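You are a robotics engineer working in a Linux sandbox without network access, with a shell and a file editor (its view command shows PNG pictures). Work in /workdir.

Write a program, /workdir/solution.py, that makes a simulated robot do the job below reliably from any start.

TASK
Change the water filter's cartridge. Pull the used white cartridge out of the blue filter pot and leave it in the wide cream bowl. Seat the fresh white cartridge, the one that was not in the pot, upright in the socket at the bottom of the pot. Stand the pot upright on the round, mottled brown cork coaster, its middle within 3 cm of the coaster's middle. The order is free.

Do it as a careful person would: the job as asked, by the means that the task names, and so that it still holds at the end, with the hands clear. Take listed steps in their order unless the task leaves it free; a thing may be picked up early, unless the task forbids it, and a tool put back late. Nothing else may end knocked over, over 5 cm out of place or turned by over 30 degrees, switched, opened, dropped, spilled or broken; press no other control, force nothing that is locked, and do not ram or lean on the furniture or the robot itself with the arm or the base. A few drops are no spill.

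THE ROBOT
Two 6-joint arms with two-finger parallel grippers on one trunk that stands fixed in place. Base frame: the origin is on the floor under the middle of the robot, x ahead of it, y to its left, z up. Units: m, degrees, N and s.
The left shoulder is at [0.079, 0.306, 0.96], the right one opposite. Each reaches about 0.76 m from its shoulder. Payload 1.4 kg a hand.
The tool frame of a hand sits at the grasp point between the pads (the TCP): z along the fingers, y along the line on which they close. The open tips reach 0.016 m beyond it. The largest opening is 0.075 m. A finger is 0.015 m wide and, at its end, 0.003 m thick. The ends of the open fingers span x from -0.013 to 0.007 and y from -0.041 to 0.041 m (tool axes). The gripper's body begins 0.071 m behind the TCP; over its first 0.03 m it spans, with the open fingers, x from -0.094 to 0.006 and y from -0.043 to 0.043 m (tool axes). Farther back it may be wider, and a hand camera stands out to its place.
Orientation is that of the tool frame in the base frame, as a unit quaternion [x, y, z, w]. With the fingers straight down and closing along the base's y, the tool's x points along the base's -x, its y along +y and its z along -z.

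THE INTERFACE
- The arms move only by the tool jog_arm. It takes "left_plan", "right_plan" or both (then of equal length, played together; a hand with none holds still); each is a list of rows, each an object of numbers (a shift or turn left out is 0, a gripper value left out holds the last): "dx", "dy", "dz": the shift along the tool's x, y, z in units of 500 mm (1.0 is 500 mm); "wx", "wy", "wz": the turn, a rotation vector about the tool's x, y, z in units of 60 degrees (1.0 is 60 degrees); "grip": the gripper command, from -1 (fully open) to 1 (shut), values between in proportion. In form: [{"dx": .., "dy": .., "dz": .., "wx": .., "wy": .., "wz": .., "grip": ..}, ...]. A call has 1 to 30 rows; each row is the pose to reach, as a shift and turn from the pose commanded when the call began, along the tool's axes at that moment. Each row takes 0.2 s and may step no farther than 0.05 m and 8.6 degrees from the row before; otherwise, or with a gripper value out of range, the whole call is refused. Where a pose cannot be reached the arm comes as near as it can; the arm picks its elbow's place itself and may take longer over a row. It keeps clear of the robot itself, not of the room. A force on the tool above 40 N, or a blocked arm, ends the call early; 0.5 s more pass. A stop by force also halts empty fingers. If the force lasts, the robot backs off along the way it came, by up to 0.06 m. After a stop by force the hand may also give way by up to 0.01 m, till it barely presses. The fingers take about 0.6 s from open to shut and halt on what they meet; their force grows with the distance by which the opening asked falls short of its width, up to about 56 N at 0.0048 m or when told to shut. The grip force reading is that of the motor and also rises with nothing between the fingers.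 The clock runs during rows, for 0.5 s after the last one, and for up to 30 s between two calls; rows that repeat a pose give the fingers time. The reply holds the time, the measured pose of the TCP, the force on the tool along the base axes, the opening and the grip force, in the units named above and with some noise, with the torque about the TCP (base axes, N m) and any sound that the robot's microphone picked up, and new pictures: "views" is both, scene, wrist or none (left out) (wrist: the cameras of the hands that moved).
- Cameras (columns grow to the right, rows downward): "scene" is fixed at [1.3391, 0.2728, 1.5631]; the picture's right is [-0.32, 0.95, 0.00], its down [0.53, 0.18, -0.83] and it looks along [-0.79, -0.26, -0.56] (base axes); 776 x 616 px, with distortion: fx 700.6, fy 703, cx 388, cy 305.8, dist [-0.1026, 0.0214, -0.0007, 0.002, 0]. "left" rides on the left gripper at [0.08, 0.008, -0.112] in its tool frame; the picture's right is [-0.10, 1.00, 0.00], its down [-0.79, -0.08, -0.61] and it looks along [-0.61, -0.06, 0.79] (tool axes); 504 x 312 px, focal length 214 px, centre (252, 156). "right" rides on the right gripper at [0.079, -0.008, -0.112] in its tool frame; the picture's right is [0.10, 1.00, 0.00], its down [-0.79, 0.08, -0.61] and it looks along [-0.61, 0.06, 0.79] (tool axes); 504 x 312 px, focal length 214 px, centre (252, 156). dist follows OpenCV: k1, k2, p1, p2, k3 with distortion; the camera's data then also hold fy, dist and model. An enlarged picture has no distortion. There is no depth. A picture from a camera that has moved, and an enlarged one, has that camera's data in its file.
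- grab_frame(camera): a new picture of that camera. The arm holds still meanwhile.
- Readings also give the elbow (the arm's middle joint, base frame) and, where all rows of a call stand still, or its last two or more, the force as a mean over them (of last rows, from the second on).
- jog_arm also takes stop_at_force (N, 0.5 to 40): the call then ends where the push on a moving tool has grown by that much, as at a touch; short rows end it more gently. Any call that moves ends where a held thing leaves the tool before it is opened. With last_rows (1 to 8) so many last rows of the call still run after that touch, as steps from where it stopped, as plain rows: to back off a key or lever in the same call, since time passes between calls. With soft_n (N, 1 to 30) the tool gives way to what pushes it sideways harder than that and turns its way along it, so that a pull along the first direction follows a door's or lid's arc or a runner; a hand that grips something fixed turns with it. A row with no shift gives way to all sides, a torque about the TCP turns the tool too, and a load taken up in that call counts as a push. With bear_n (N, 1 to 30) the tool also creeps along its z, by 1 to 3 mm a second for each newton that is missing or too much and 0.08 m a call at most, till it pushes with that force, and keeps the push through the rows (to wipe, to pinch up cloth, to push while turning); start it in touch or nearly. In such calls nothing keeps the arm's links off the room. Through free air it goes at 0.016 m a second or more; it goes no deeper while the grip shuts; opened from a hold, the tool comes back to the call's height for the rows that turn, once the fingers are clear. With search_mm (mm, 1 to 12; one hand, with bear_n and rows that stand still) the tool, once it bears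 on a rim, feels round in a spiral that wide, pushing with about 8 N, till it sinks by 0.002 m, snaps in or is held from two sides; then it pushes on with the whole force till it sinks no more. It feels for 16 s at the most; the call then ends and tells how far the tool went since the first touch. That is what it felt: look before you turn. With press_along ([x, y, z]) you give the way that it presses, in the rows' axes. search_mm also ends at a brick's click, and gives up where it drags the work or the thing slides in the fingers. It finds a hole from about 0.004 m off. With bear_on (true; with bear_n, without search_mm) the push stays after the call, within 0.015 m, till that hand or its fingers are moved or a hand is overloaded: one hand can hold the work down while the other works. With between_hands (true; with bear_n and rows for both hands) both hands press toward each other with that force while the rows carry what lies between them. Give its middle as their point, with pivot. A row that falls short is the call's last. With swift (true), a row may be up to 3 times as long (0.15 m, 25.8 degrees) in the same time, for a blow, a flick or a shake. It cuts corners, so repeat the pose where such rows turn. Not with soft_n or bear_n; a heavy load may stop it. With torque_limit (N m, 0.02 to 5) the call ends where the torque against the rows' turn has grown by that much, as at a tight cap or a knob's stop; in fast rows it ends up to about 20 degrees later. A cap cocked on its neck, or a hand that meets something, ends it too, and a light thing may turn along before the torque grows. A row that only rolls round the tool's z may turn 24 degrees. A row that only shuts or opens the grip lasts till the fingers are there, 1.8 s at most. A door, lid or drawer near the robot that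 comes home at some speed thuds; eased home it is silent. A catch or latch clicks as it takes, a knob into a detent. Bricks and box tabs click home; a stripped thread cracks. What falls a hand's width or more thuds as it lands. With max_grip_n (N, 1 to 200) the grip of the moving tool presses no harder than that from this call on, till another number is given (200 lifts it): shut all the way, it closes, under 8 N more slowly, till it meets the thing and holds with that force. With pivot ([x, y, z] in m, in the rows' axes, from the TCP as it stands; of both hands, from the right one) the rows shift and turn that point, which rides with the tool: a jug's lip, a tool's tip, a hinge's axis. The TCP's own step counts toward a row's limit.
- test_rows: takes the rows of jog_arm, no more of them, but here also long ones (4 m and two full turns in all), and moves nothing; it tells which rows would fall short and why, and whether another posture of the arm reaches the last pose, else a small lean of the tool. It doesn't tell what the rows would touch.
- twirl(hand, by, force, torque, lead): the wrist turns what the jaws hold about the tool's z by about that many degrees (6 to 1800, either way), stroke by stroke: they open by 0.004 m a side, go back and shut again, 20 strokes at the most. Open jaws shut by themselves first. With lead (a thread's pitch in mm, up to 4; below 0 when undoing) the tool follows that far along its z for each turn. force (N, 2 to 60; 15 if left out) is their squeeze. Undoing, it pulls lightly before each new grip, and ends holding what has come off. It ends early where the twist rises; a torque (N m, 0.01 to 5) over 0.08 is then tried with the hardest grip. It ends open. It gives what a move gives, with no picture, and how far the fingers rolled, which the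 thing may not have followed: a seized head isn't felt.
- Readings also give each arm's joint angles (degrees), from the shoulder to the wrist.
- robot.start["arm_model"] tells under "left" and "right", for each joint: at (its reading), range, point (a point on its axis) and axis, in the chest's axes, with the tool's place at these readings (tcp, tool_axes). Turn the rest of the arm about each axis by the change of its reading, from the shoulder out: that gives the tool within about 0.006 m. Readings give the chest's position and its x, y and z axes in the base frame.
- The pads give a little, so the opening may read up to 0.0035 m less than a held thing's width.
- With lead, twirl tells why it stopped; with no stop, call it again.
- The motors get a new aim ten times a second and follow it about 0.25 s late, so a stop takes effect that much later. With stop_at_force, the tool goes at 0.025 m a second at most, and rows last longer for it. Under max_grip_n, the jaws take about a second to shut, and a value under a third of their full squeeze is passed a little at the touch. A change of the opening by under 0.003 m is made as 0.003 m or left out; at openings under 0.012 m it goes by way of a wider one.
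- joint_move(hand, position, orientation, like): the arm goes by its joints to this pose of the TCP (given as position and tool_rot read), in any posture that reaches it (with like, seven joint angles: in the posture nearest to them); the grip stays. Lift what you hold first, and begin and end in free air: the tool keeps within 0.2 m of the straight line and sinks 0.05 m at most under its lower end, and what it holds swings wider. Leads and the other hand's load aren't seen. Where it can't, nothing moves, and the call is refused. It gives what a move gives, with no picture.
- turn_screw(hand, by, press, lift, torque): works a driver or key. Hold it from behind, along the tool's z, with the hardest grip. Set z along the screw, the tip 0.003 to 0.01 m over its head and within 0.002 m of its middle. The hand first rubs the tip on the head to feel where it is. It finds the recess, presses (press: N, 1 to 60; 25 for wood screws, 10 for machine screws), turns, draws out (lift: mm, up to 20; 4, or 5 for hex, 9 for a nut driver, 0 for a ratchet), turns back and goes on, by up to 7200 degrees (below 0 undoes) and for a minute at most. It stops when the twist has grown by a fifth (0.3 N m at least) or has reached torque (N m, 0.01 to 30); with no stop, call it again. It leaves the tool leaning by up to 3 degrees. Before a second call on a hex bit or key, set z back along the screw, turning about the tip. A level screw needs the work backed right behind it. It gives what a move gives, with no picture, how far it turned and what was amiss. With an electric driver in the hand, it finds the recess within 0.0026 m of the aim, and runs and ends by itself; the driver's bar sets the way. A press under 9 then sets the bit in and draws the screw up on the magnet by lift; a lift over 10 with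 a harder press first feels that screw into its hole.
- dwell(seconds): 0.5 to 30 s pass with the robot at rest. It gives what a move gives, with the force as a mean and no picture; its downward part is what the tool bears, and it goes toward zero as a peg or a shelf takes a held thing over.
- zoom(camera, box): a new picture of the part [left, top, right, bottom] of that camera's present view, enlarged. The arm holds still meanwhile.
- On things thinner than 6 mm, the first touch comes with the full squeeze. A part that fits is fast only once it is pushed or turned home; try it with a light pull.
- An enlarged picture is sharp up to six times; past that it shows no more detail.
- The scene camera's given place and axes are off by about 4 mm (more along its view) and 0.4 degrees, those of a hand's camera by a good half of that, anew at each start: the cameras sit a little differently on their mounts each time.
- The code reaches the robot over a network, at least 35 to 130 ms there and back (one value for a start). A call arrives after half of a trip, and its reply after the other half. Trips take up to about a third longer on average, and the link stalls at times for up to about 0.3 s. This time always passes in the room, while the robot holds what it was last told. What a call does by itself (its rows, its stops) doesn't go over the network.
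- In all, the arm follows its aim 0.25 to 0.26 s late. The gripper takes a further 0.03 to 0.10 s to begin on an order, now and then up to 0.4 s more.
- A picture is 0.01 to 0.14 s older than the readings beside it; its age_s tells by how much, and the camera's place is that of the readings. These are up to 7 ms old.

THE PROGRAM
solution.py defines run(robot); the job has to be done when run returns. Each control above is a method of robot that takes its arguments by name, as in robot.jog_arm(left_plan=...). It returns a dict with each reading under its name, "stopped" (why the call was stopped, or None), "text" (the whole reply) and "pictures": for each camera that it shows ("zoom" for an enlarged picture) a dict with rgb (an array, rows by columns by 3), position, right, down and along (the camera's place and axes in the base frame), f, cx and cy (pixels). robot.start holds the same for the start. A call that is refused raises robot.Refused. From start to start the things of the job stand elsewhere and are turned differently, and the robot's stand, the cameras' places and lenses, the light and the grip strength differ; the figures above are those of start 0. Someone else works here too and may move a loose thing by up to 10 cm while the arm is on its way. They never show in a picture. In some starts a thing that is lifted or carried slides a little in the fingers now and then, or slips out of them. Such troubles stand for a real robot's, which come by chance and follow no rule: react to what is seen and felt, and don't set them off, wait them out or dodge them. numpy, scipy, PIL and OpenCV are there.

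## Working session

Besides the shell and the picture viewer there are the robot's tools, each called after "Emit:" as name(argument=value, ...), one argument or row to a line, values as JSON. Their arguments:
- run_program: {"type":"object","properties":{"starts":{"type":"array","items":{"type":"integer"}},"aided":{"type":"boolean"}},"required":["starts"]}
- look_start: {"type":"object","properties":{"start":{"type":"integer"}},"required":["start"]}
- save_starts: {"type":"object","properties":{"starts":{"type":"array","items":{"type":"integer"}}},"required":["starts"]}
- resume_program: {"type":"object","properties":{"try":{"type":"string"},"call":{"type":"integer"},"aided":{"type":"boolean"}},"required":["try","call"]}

Start 0 reads:
t: 0.0
left_position: [0.3787, 0.4102, 0.8875]
left_tool_rot: [-0.001, 1.0, -0.001, 0.004]
left_contact_force: [0.6, 0.1, 0.3]
left_torque: [-0.03, 0.01, 0.02]
left_width: 0.075
left_grip_force: 0.1
left_joint angles: [-17.0, 25.8, 0.0, 94.0, 59.8, 89.8, -16.9]
left_elbow: [0.1888, 0.3392, 1.198]
right_position: [0.378, -0.4096, 0.8851]
right_tool_rot: [-0.004, 1.0, -0.003, 0.001]
right_contact_force: [-0.5, 0.6, -0.8]
right_torque: [-0.03, -0.01, 0.0]
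right_width: 0.075
right_grip_force: 0.0
right_joint angles: [-16.6, 26.0, 0.0, 94.3, 59.5, 90.4, -17.1]
right_elbow: [0.19, -0.3389, 1.1971]
chest position: [0.0, 0.0001, 0.9601]
chest axes: [[1.0, 0.0, 0.0], [0.0, 1.0, 0.0], [0.0, 0.0, 1.0]]
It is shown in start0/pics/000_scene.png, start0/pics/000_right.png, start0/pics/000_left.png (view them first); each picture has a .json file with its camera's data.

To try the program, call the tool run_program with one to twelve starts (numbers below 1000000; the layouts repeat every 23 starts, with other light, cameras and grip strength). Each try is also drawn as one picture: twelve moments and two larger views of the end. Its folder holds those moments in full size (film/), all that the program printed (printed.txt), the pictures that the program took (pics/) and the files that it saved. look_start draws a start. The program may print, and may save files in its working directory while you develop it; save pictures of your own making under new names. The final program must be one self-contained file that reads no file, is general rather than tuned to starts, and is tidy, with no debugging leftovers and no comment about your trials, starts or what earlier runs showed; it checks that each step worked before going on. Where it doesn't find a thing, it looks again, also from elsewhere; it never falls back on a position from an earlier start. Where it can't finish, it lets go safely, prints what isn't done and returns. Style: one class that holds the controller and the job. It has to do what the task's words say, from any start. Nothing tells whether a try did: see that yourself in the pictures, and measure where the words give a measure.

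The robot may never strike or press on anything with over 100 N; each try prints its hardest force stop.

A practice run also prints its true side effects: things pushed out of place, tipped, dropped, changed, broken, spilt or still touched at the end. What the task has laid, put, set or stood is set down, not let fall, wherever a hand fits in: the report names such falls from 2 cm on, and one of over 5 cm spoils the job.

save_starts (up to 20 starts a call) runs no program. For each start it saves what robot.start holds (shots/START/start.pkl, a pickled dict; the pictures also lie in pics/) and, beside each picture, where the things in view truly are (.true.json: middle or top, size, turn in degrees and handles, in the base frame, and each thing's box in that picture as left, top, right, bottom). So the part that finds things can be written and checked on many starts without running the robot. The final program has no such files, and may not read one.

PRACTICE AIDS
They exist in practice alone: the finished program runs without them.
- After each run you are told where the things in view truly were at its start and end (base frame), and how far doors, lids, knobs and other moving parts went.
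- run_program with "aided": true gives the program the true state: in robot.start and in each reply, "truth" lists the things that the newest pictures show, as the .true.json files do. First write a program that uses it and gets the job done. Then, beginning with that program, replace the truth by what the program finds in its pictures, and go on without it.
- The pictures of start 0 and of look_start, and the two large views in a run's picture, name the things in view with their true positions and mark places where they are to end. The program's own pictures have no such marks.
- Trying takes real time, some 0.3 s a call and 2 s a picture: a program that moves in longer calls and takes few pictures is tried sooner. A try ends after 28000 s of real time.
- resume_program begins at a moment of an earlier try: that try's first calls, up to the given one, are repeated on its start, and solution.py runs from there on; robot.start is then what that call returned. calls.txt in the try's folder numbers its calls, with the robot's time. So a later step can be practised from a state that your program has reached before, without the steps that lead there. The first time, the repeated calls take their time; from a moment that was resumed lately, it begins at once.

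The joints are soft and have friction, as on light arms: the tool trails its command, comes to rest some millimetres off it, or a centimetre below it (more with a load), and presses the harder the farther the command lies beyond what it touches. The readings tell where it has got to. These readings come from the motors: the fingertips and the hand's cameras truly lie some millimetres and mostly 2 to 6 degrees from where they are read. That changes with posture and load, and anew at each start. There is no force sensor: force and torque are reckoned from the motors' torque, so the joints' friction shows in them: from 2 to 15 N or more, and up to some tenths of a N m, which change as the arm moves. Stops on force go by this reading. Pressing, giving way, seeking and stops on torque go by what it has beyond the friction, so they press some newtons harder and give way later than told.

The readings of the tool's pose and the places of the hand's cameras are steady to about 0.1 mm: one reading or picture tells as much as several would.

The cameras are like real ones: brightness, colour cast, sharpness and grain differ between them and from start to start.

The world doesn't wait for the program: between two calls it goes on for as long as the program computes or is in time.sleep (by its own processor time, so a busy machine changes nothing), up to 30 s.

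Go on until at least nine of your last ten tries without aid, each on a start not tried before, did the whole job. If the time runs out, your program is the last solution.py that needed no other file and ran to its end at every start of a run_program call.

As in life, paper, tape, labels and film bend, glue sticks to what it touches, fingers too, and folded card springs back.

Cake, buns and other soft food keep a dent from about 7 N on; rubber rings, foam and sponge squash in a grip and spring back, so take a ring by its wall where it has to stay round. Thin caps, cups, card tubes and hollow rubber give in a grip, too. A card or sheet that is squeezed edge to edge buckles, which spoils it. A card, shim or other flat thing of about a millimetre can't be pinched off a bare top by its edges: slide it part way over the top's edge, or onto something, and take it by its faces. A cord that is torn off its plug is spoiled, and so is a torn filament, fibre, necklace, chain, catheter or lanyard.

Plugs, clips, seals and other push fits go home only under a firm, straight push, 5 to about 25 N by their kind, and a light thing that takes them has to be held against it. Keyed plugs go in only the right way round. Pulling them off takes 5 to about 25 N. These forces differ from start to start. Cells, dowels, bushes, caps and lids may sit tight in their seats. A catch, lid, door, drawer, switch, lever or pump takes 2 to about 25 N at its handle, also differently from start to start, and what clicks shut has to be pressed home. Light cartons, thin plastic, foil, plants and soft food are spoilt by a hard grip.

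```bash
cd /workdir; ls -laR . | head -50; cat start0/pics/*.json; nproc; free -g; python3 -c "import cv2, numpy, scipy; print(cv2.__version__, numpy.__version__, scipy.__version__)"
```

```text
.:
total 16
drwxr-xr-x  4 agent agent 4096 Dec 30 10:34 .
drwxr-xr-x 22 root  root  4096 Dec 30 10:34 ..
drwxr-xr-x  2 agent agent 4096 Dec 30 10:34 pics
drwxr-xr-x  3 agent agent 4096 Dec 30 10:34 start0

./pics:
total 8
drwxr-xr-x 2 agent agent 4096 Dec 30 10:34 .
drwxr-xr-x 4 agent agent 4096 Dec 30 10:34 ..

./start0:
total 12
drwxr-xr-x 3 agent agent 4096 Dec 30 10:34 .
drwxr-xr-x 4 agent agent 4096 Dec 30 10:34 ..
drwxr-xr-x 2 agent agent 4096 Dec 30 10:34 pics

./start0/pics:
total 1084
drwxr-xr-x 2 agent agent   4096 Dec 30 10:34 .
drwxr-xr-x 3 agent agent   4096 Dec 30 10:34 ..
-rw-r--r-- 1 agent agent    197 Jan  1  1970 000_left.json
-rw-r--r-- 1 agent agent 215384 Jan  1  1970 000_left.png
-rw-r--r-- 1 agent agent    198 Jan  1  1970 000_right.json
-rw-r--r-- 1 agent agent 229403 Jan  1  1970 000_right.png
-rw-r--r-- 1 agent agent    275 Jan  1  1970 000_scene.json
-rw-r--r-- 1 agent agent 638816 Jan  1  1970 000_scene.png
{"position": [0.2992, 0.4182, 0.9985], "right": [0.0964, 0.9953, 0.0001], "down": [0.7809, -0.0757, 0.62], "along": [0.6171, -0.0596, -0.7846], "f": 214.3, "cx": 252.0, "cy": 156.0, "age_s": 0.025}{"position": [0.2993, -0.4176, 0.9981], "right": [-0.1058, 0.9944, -0.0072], "down": [0.785, 0.088, 0.6132], "along": [0.6105, 0.0593, -0.7898], "f": 214.3, "cx": 252.0, "cy": 156.0, "age_s": 0.037}{"position": [1.3391, 0.2728, 1.5631], "right": [-0.315, 0.9491, 0.0], "down": [0.5276, 0.1751, -0.8312], "along": [-0.7889, -0.2618, -0.5559], "f": 700.6, "cx": 388.0, "cy": 305.8, "fy": 703.0, "dist": [-0.1026, 0.0214, -0.0007, 0.002, 0], "model": "radial", "age_s":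 0.023}2
               total        used        free      shared  buff/cache   available
Mem:               3           0           3           0           0           3
Swap:              0           0           0
4.12.0 2.3.5 1.16.1
```

View /workdir/start0/pics/000_scene.png

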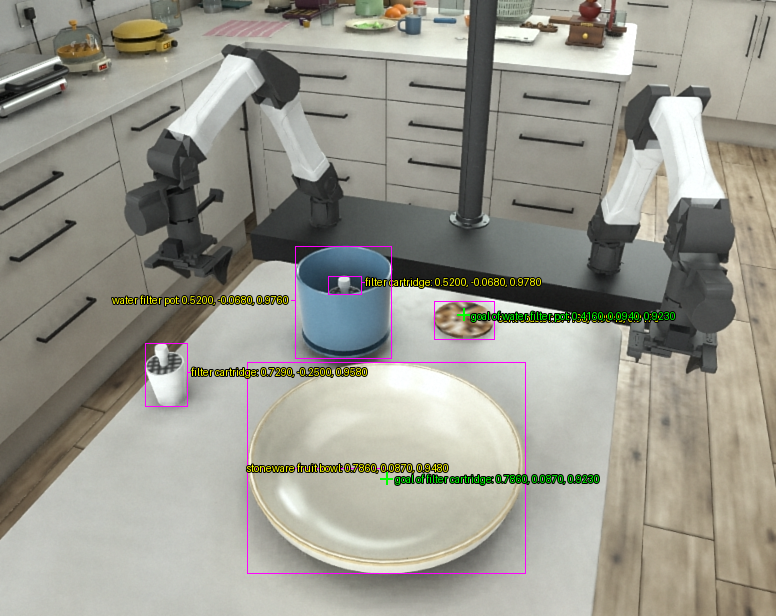

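View /workdir/start0/pics/000_left.png

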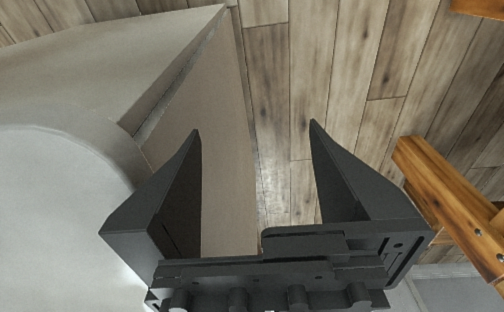

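View /workdir/start0/pics/000_right.png

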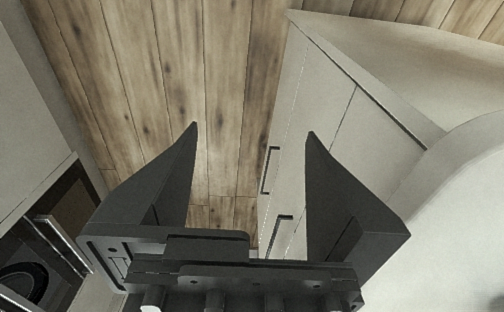

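Emit:
save_starts(
  starts=[0,1,2,3,4,5,6,7,8,9,10,11,12,13,14,15,16,17,18,19],
)

```text
shots/0: start.pkl, pics/000_scene.true.json, pics/000_right.true.json, pics/000_left.true.json
shots/1: start.pkl, pics/000_scene.true.json, pics/000_right.true.json, pics/000_left.true.json
shots/2: start.pkl, pics/000_scene.true.json, pics/000_right.true.json, pics/000_left.true.json
shots/3: start.pkl, pics/000_scene.true.json, pics/000_right.true.json, pics/000_left.true.json
shots/4: start.pkl, pics/000_scene.true.json, pics/000_right.true.json, pics/000_left.true.json
shots/5: start.pkl, pics/000_scene.true.json, pics/000_right.true.json, pics/000_left.true.json
shots/6: start.pkl, pics/000_scene.true.json, pics/000_right.true.json, pics/000_left.true.json
shots/7: start.pkl, pics/000_scene.true.json, pics/000_right.true.json, pics/000_left.true.json
shots/8: start.pkl, pics/000_scene.true.json, pics/000_right.true.json, pics/000_left.true.json
shots/9: start.pkl, pics/000_scene.true.json, pics/000_right.true.json, pics/000_left.true.json
shots/10: start.pkl, pics/000_scene.true.json, pics/000_right.true.json, pics/000_left.true.json
shots/11: start.pkl, pics/000_scene.true.json, pics/000_right.true.json, pics/000_left.true.json
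shots/12: start.pkl, pics/000_scene.true.json, pics/000_right.true.json, pics/000_left.true.json
shots/13: start.pkl, pics/000_scene.true.json, pics/000_right.true.json, pics/000_left.true.json
shots/14: start.pkl, pics/000_scene.true.json, pics/000_right.true.json, pics/000_left.true.json
shots/15: start.pkl, pics/000_scene.true.json, pics/000_right.true.json, pics/000_left.true.json
shots/16: start.pkl, pics/000_scene.true.json, pics/000_right.true.json, pics/000_left.true.json
shots/17: start.pkl, pics/000_scene.true.json, pics/000_right.true.json, pics/000_left.true.json
shots/18: start.pkl, pics/000_scene.true.json, pics/000_right.true.json, pics/000_left.true.json
shots/19: start.pkl, pics/000_scene.true.json, pics/000_right.true.json, pics/000_left.true.json
```

Emit:
save_starts(
  starts=[20,21,22,23,24,25,26,27,28,29,30,31,32,33,34,35,36,37,38,39],
)

```text
shots/20: start.pkl, pics/000_scene.true.json, pics/000_right.true.json, pics/000_left.true.json
shots/21: start.pkl, pics/000_scene.true.json, pics/000_right.true.json, pics/000_left.true.json
shots/22: start.pkl, pics/000_scene.true.json, pics/000_right.true.json, pics/000_left.true.json
shots/23: start.pkl, pics/000_scene.true.json, pics/000_right.true.json, pics/000_left.true.json
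shots/24: start.pkl, pics/000_scene.true.json, pics/000_right.true.json, pics/000_left.true.json
shots/25: start.pkl, pics/000_scene.true.json, pics/000_right.true.json, pics/000_left.true.json
shots/26: start.pkl, pics/000_scene.true.json, pics/000_right.true.json, pics/000_left.true.json
shots/27: start.pkl, pics/000_scene.true.json, pics/000_right.true.json, pics/000_left.true.json
shots/28: start.pkl, pics/000_scene.true.json, pics/000_right.true.json, pics/000_left.true.json
shots/29: start.pkl, pics/000_scene.true.json, pics/000_right.true.json, pics/000_left.true.json
shots/30: start.pkl, pics/000_scene.true.json, pics/000_right.true.json, pics/000_left.true.json
shots/31: start.pkl, pics/000_scene.true.json, pics/000_right.true.json, pics/000_left.true.json
shots/32: start.pkl, pics/000_scene.true.json, pics/000_right.true.json, pics/000_left.true.json
shots/33: start.pkl, pics/000_scene.true.json, pics/000_right.true.json, pics/000_left.true.json
shots/34: start.pkl, pics/000_scene.true.json, pics/000_right.true.json, pics/000_left.true.json
shots/35: start.pkl, pics/000_scene.true.json, pics/000_right.true.json, pics/000_left.true.json
shots/36: start.pkl, pics/000_scene.true.json, pics/000_right.true.json, pics/000_left.true.json
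shots/37: start.pkl, pics/000_scene.true.json, pics/000_right.true.json, pics/000_left.true.json
shots/38: start.pkl, pics/000_scene.true.json, pics/000_right.true.json, pics/000_left.true.json
shots/39: start.pkl, pics/000_scene.true.json, pics/000_right.true.json, pics/000_left.true.json
```

```bash
cd /workdir; ls shots/0 shots/0/pics; cat shots/0/pics/*.true.json; python3 -c "
import pickle
s=pickle.load(open('shots/0/start.pkl','rb'))
for k,v in s.items():
    if k=='pictures':
        for c,p in v.items():
            print(c,{a:(b if a!='rgb' else b.shape) for a,b in p.items()})
    else: print(k,repr(v))
"
```

```text
shots/0:
pics
start.pkl

shots/0/pics:
000_left.json
000_left.png
000_left.true.json
000_right.json
000_right.png
000_right.true.json
000_scene.json
000_scene.png
000_scene.true.json
{"time_s": 0.0, "things": [{"name": "filter cartridge", "centre": [0.52, -0.068, 0.978], "size": [0.052, 0.052, 0.088], "yaw": -90.0, "tilt": 0, "foot_top_z": [0.934, 1.022], "handles": [[0.52, -0.068, 1.015]]}, {"name": "stoneware fruit bowl", "centre": [0.786, 0.087, 0.948], "size": [0.316, 0.308, 0.067], "yaw": -176.0, "tilt": 0, "foot_top_z": [0.914, 0.981]}, {"name": "filter cartridge", "centre": [0.729, -0.25, 0.958], "size": [0.052, 0.052, 0.088], "yaw": -61.0, "tilt": 0, "foot_top_z": [0.914, 1.002], "handles": [[0.729, -0.25, 0.995]]}, {"name": "water filter pot", "centre": [0.52, -0.068, 0.976], "size": [0.14, 0.133, 0.124], "yaw": -90.0, "tilt": 0, "foot_top_z": [0.914, 1.038]}, {"name": "cork coaster", "centre": [0.416, 0.094, 0.917], "size": [0.096, 0.096, 0.006], "yaw": 57.0, "tilt": 0, "foot_top_z": [0.914, 0.92]}]}{"time_s": 0.0, "things": [{"name": "filter cartridge", "centre": [0.52, -0.068, 0.978], "size": [0.052, 0.052, 0.088], "yaw": -90.0, "tilt":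 0, "foot_top_z": [0.934, 1.022], "handles": [[0.52, -0.068, 1.015]]}, {"name": "stoneware fruit bowl", "centre": [0.786, 0.087, 0.948], "size": [0.316, 0.308, 0.067], "yaw": -176.0, "tilt": 0, "foot_top_z": [0.914, 0.981]}, {"name": "filter cartridge", "centre": [0.729, -0.25, 0.958], "size": [0.052, 0.052, 0.088], "yaw": -61.0, "tilt": 0, "foot_top_z": [0.914, 1.002], "handles": [[0.729, -0.25, 0.995]]}, {"name": "water filter pot", "centre": [0.52, -0.068, 0.976], "size": [0.14, 0.133, 0.124], "yaw": -90.0, "tilt": 0, "foot_top_z": [0.914, 1.038]}, {"name": "cork coaster", "centre": [0.416, 0.094, 0.917], "size": [0.096, 0.096, 0.006], "yaw": 57.0, "tilt": 0, "foot_top_z": [0.914, 0.92]}]}{"time_s": 0.0, "things": [{"name": "filter cartridge", "centre": [0.52, -0.068, 0.978], "size": [0.052, 0.052, 0.088], "yaw": -90.0, "tilt": 0, "foot_top_z": [0.934, 1.022], "handles": [[0.52, -0.068, 1.015]], "box": [328, 276, 361, 294]}, {"name": "stoneware fruit bowl", "centre": [0.786, 0.087, 0.948], "size": [0.316, 0.308, 0.067], "yaw": -176.0, "tilt": 0, "foot_top_z": [0.914, 0.981], "box": [247, 362, 525, 573]}, {"name": "filter cartridge", "centre": [0.729, -0.25, 0.958], "size": [0.052, 0.052, 0.088], "yaw": -61.0, "tilt": 0, "foot_top_z": [0.914, 1.002], "handles": [[0.729, -0.25, 0.995]], "box": [145, 343, 187, 406]}, {"name": "water filter pot", "centre": [0.52, -0.068, 0.976], "size": [0.14, 0.133, 0.124], "yaw": -90.0, "tilt": 0, "foot_top_z": [0.914, 1.038], "box": [295, 246, 391, 358]}, {"name": "cork coaster", "centre": [0.416, 0.094, 0.917], "size": [0.096, 0.096, 0.006], "yaw": 57.0, "tilt": 0, "foot_top_z": [0.914, 0.92], "box": [434, 301, 494, 339]}]}stopped None
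text 't: 0.0\nleft_position: [0.3787, 0.4102, 0.8875]\nleft_tool_rot: [-0.001, 1.0, -0.001, 0.004]\nleft_contact_force: [0.6, 0.1, 0.3]\nleft_torque: [-0.03, 0.01, 0.02]\nleft_width: 0.075\nleft_grip_force: 0.1\nleft_joint angles: [-17.0, 25.8, 0.0, 94.0, 59.8, 89.8, -16.9]\nleft_elbow: [0.1888, 0.3392, 1.198]\nright_position: [0.378, -0.4096, 0.8851]\nright_tool_rot: [-0.004, 1.0, -0.003, 0.001]\nright_contact_force: [-0.5, 0.6, -0.8]\nright_torque: [-0.03, -0.01, 0.0]\nright_width: 0.075\nright_grip_force: 0.0\nright_joint angles: [-16.6, 26.0, 0.0, 94.3, 59.5, 90.4, -17.1]\nright_elbow: [0.19, -0.3389, 1.1971]\nchest position: [0.0, 0.0001, 0.9601]\nchest axes: [[1.0, 0.0, 0.0], [0.0, 1.0, 0.0], [0.0, 0.0, 1.0]]'
t 0.0
left_position [0.3787, 0.4102, 0.8875]
left_tool_rot [-0.001, 1.0, -0.001, 0.004]
left_contact_force [0.6, 0.1, 0.3]
left_torque [-0.03, 0.01, 0.02]
left_width 0.075
left_grip_force 0.1
left_joint angles [-17.0, 25.8, 0.0, 94.0, 59.8, 89.8, -16.9]
left_elbow [0.1888, 0.3392, 1.198]
right_position [0.378, -0.4096, 0.8851]
right_tool_rot [-0.004, 1.0, -0.003, 0.001]
right_contact_force [-0.5, 0.6, -0.8]
right_torque [-0.03, -0.01, 0.0]
right_width 0.075
right_grip_force 0.0
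right_joint angles [-16.6, 26.0, 0.0, 94.3, 59.5, 90.4, -17.1]
right_elbow [0.19, -0.3389, 1.1971]
chest position [0.0, 0.0001, 0.9601]
chest axes [[1.0, 0.0, 0.0], [0.0, 1.0, 0.0], [0.0, 0.0, 1.0]]
scene {'position': array([1.3391, 0.2728, 1.5631]), 'right': array([-0.315 ,  0.9491,  0.    ]), 'down': array([ 0.5276,  0.1751, -0.8312]), 'along': array([-0.7889, -0.2618, -0.5559]), 'f': 700.6, 'cx': 388.0, 'cy': 305.8, 'fy': 703.0, 'dist': array([-0.1026,  0.0214, -0.0007,  0.002 ,  0.    ]), 'model': 'radial', 'age_s': 0.023, 'rgb': (616, 776, 3)}
right {'position': array([ 0.2993, -0.4176,  0.9981]), 'right': array([-0.1058,  0.9944, -0.0072]), 'down': array([0.785 , 0.088 , 0.6132]), 'along': array([ 0.6105,  0.0593, -0.7898]), 'f': 214.3, 'cx': 252.0, 'cy': 156.0, 'age_s': 0.037, 'rgb': (312, 504, 3)}
left {'position': array([0.2992, 0.4182, 0.9985]), 'right': array([9.640e-02, 9.953e-01, 1.000e-04]), 'down': array([ 0.7809, -0.0757,  0.62  ]), 'along': array([ 0.6171, -0.0596, -0.7846]), 'f': 214.3, 'cx': 252.0, 'cy': 156.0, 'age_s': 0.025, 'rgb': (312, 504, 3)}
arm_model {'left': {'at': [-17.01, 25.77, 0.0, 94.0, 59.76, 89.79, -16.9], 'range': [[-148.0, 173.0], [-88.0, 118.0], [0.0, 0.0], [2.0, 175.0], [-88.0, 88.0], [2.0, 178.0], [-118.0, 118.0]], 'point': [[0.06, 0.3, -0.0409], [0.0791, 0.3058, 0.0], [0.0791, 0.3058, 0.0], [0.1889, 0.3394, 0.2377], [0.4207, 0.4104, 0.1682], [0.4591, 0.4221, 0.0945], [0.4216, 0.4105, 0.0589]], 'axis': [[0.0, 0.0, -1.0], [-0.2926, 0.9562, 0.0], [0.0, 0.0, 0.0], [-0.2926, 0.9562, 0.0], [-0.2926, 0.9562, 0.0], [0.9562, 0.2926, 0.0083], [-0.009, 0.0011, 1.0]], 'slides': [False, False, False, False, False, False, False], 'tcp': [0.3788, 0.4103, -0.0725], 'tool_axes': [[-1.0, -0.0019, -0.009], [-0.0019, 1.0, -0.0011], [0.009, -0.0011, -1.0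]]}, 'right': {'at': [-16.59, 26.04, 0.0, 94.26, 59.53, 90.39, -17.1], 'range': [[-148.0, 173.0], [-88.0, 118.0], [0.0, 0.0], [2.0, 175.0], [-88.0, 88.0], [2.0, 178.0], [-118.0, 118.0]], 'point': [[0.06, -0.3, -0.0409], [0.0792, -0.3057, 0.0], [0.0792, -0.3057, 0.0], [0.1902, -0.3388, 0.2372], [0.422, -0.4078, 0.1654], [0.46, -0.4192, 0.0915], [0.4222, -0.4081, 0.0561]], 'axis': [[0.0, 0.0, 1.0], [0.2855, 0.9584, 0.0], [0.0, 0.0, 0.0], [0.2855, 0.9584, 0.0], [0.2855, 0.9584, 0.0], [-0.9584, 0.2855, -0.003], [0.001, -0.0073, -1.0]], 'slides': [False, False, False, False, False, False, False], 'tcp': [0.3783, -0.4095, -0.0749], 'tool_axes': [[-1.0, -0.009, -0.0009], [-0.009, 0.9999, -0.0073], [0.001, -0.0073, -1.0]]}}
```

```bash
cd /workdir; mkdir -p tmp; python3 -c "
import pickle,cv2,numpy as np
for b in range(4):
    ims=[]
    for i in range(b*6,b*6+6):
        s=pickle.load(open(f'shots/{i}/start.pkl','rb'))
        im=s['pictures']['scene']['rgb'][:,:,::-1].copy()
        cv2.putText(im,str(i),(10,40),0,1.3,(0,0,255),3)
        ims.append(im)
    cv2.imwrite(f'tmp/m{b}.png',cv2.resize(np.vstack([np.hstack(ims[:3]),np.hstack(ims[3:])]),None,fx=.85,fy=.85,interpolation=cv2.INTER_AREA))
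"
```

```text
(no output)
```

View /workdir/tmp/m0.png

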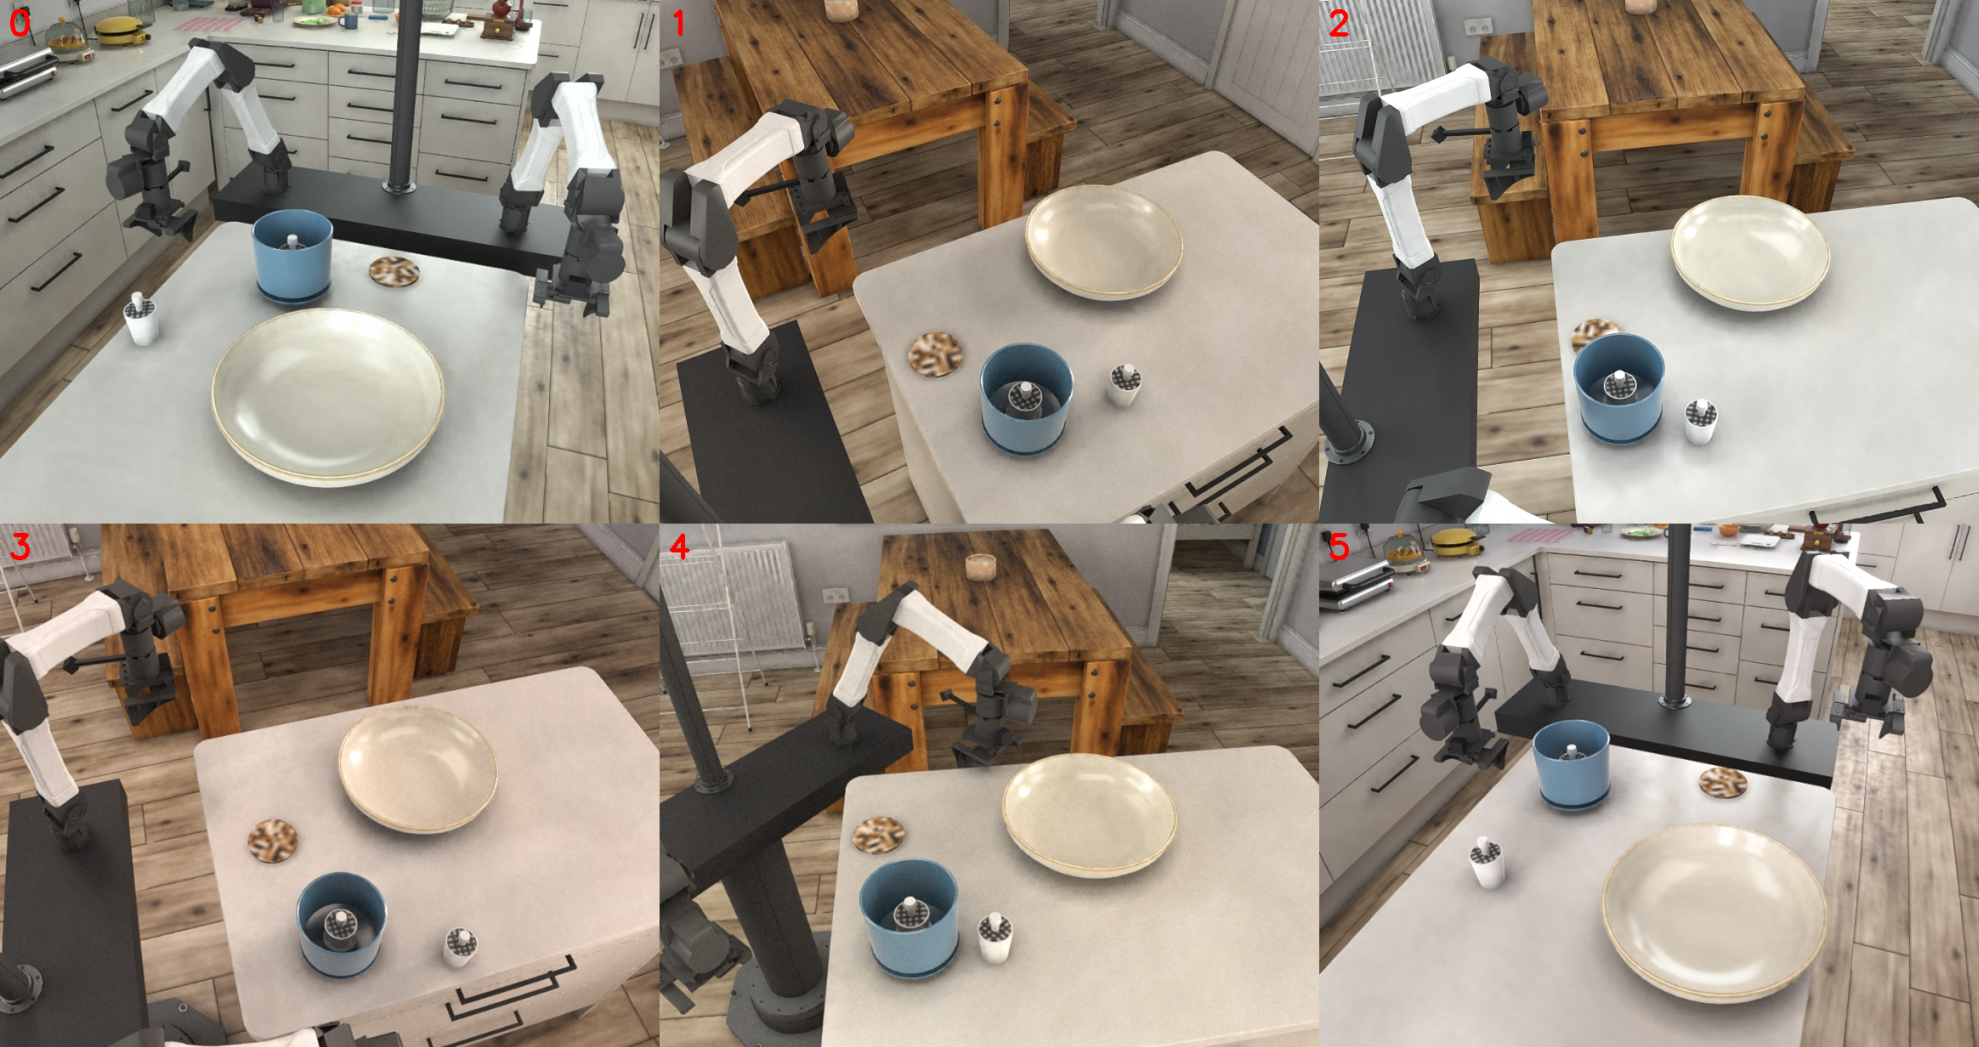

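View /workdir/tmp/m1.png

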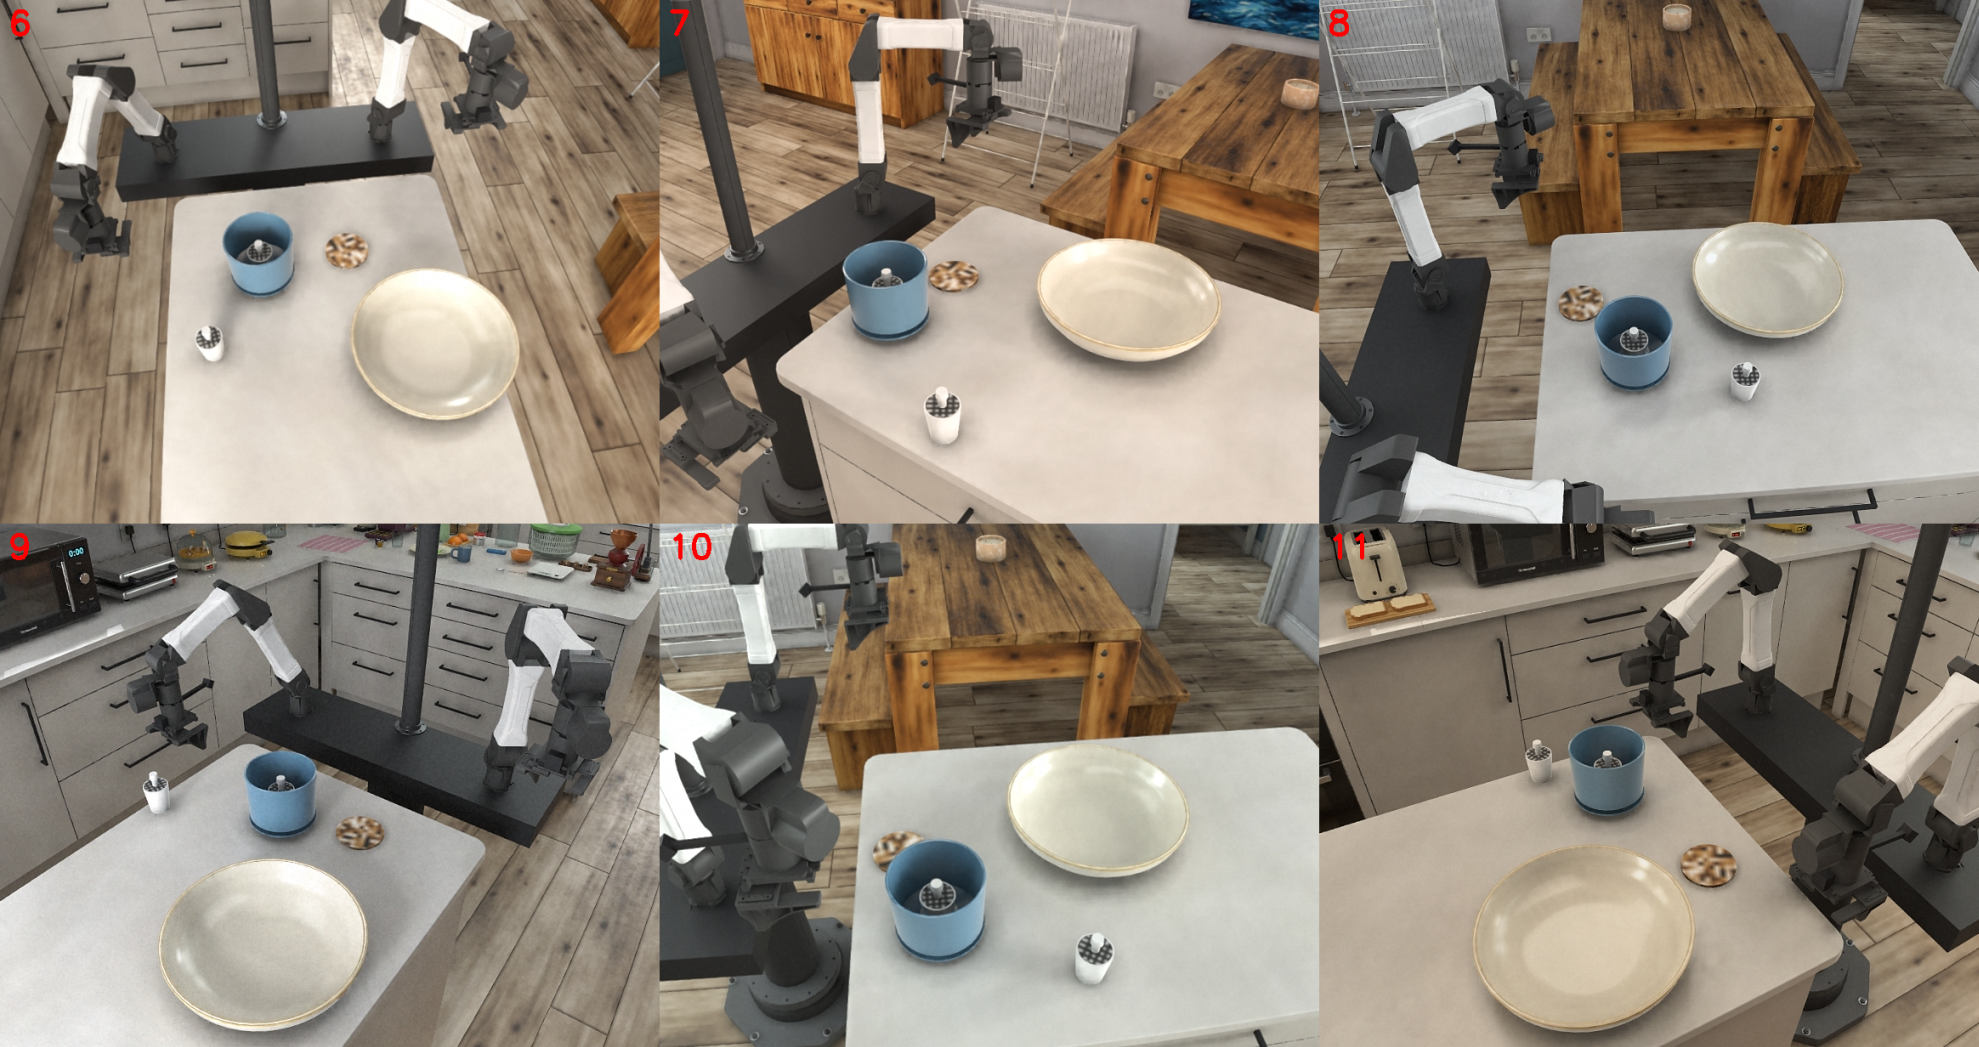

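View /workdir/tmp/m2.png

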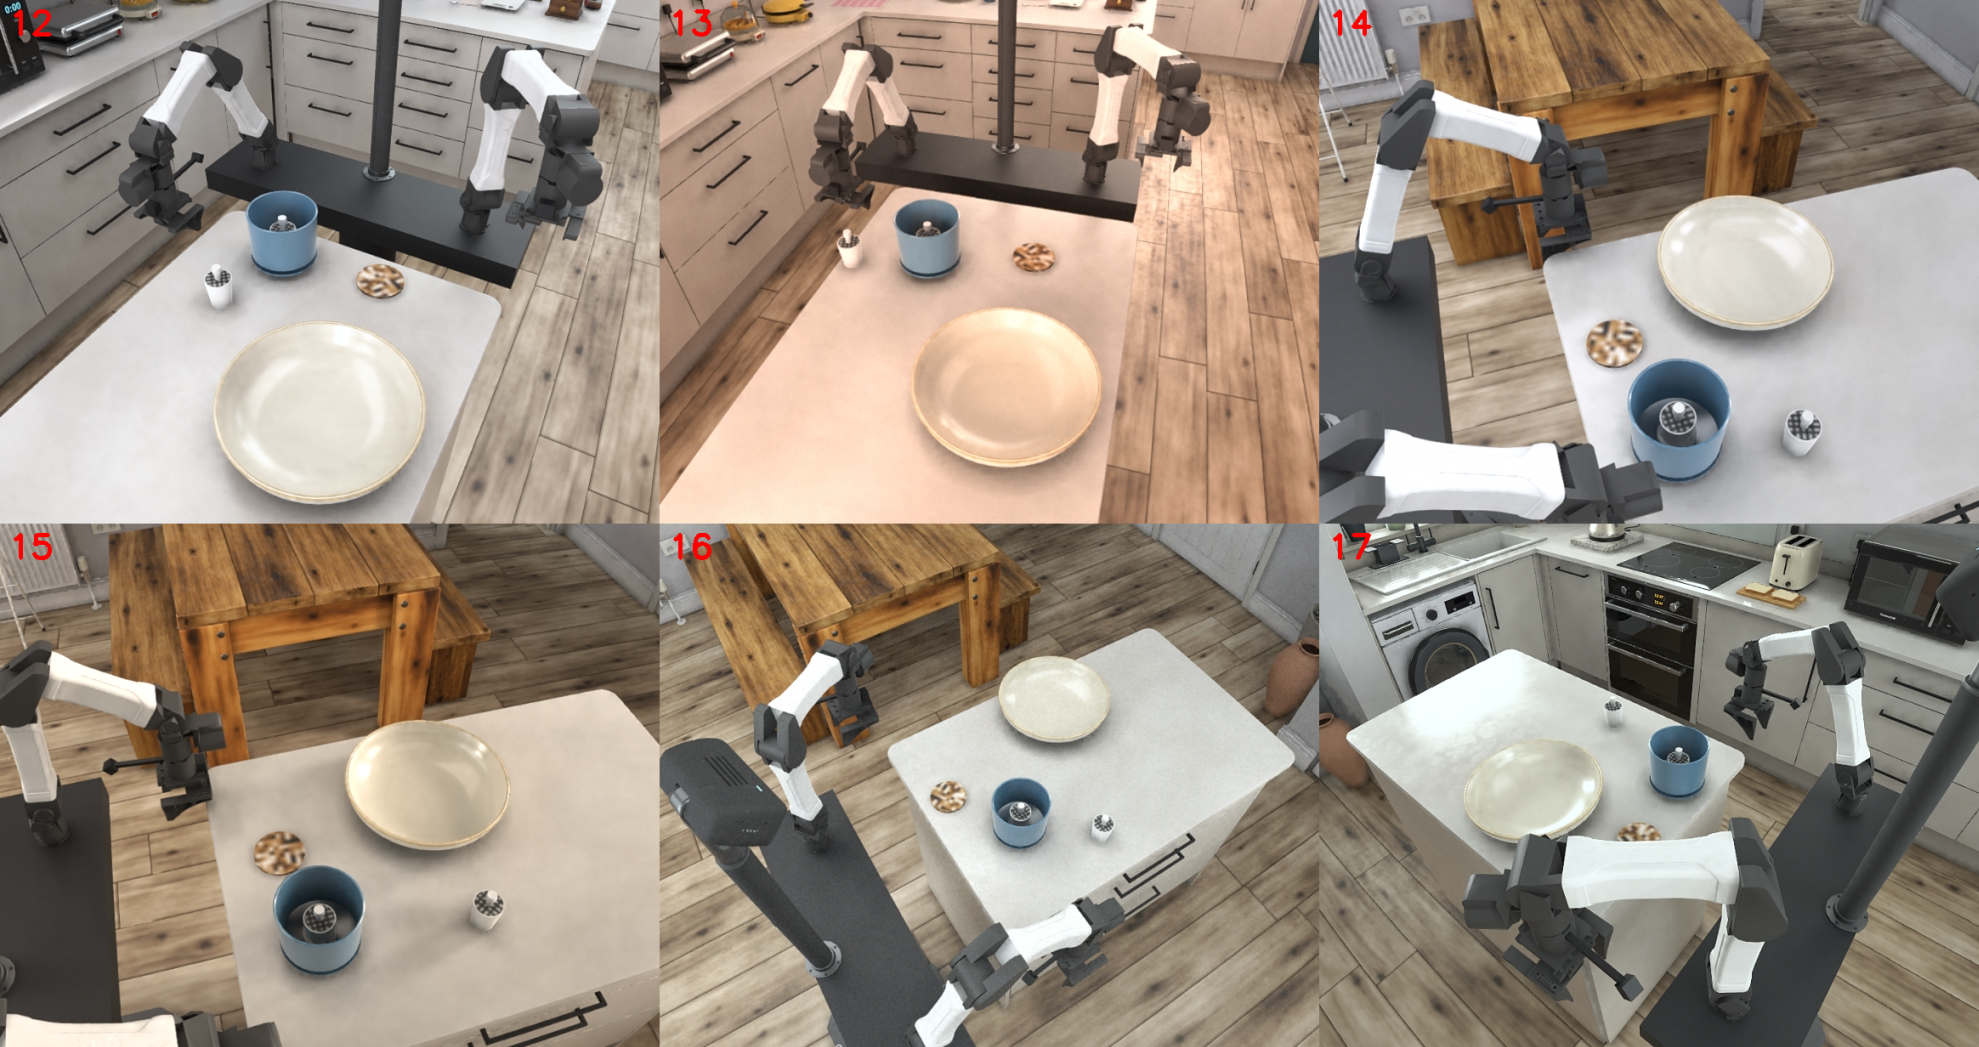

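View /workdir/tmp/m3.png

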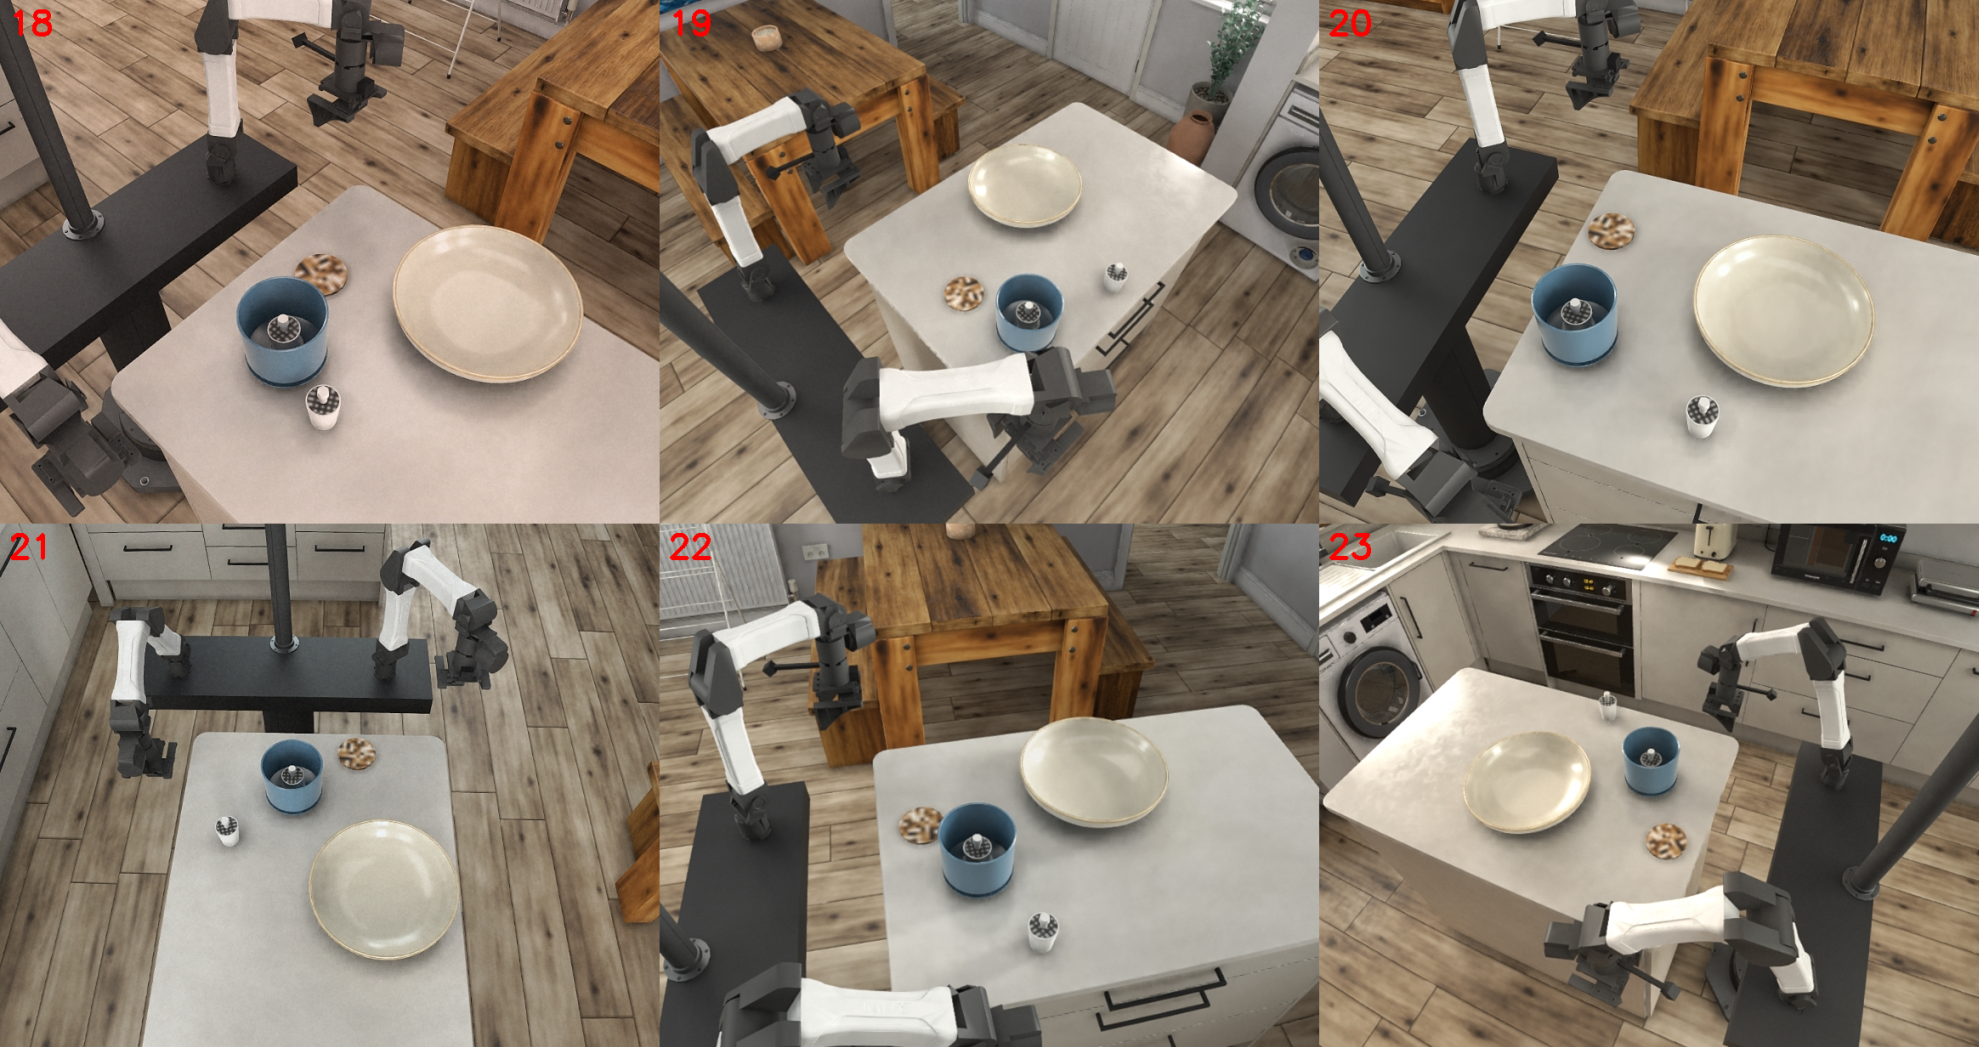

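```bash
cd /workdir; python3 -c "
import json,pickle
for i in range(40):
    t=json.load(open(f'shots/{i}/pics/000_scene.true.json'))['things']
    s=pickle.load(open(f'shots/{i}/start.pkl','rb'))
    print(i,s['left_position'],s['right_position'],s['chest position'],s['pictures']['scene']['position'],s['pictures']['scene']['f'])
    if i<26:
      for x in sorted(t,key=lambda x:x['name']): print('    ',x['name'][:18],x['centre'],x['size'],int(x['yaw']),x['foot_top_z'])
" > tmp/list.txt; head -75 tmp/list.txt
```

```text
0 [0.3787, 0.4102, 0.8875] [0.378, -0.4096, 0.8851] [0.0, 0.0001, 0.9601] [1.3391 0.2728 1.5631] 700.6
     cork coaster [0.416, 0.094, 0.917] [0.096, 0.096, 0.006] 57 [0.914, 0.92]
     filter cartridge [0.52, -0.068, 0.978] [0.052, 0.052, 0.088] -90 [0.934, 1.022]
     filter cartridge [0.729, -0.25, 0.958] [0.052, 0.052, 0.088] -61 [0.914, 1.002]
     stoneware fruit bo [0.786, 0.087, 0.948] [0.316, 0.308, 0.067] -176 [0.914, 0.981]
     water filter pot [0.52, -0.068, 0.976] [0.14, 0.133, 0.124] -90 [0.914, 1.038]
1 [0.2378, 0.4611, 1.0335] [0.396, -0.2974, 0.8844] [0.0001, -0.0, 0.96] [ 0.1607 -0.4109  1.7992] 704.6Traceback (most recent call last):
  File "<string>", line 8, in <module>
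    for x in sorted(t,key=lambda x:x['name']): print('    ',x['name'][:18],x['centre'],x['size'],int(x['yaw']),x['foot_top_z'])
                                                                           ~^^^^^^^^^^
KeyError: 'centre'
```

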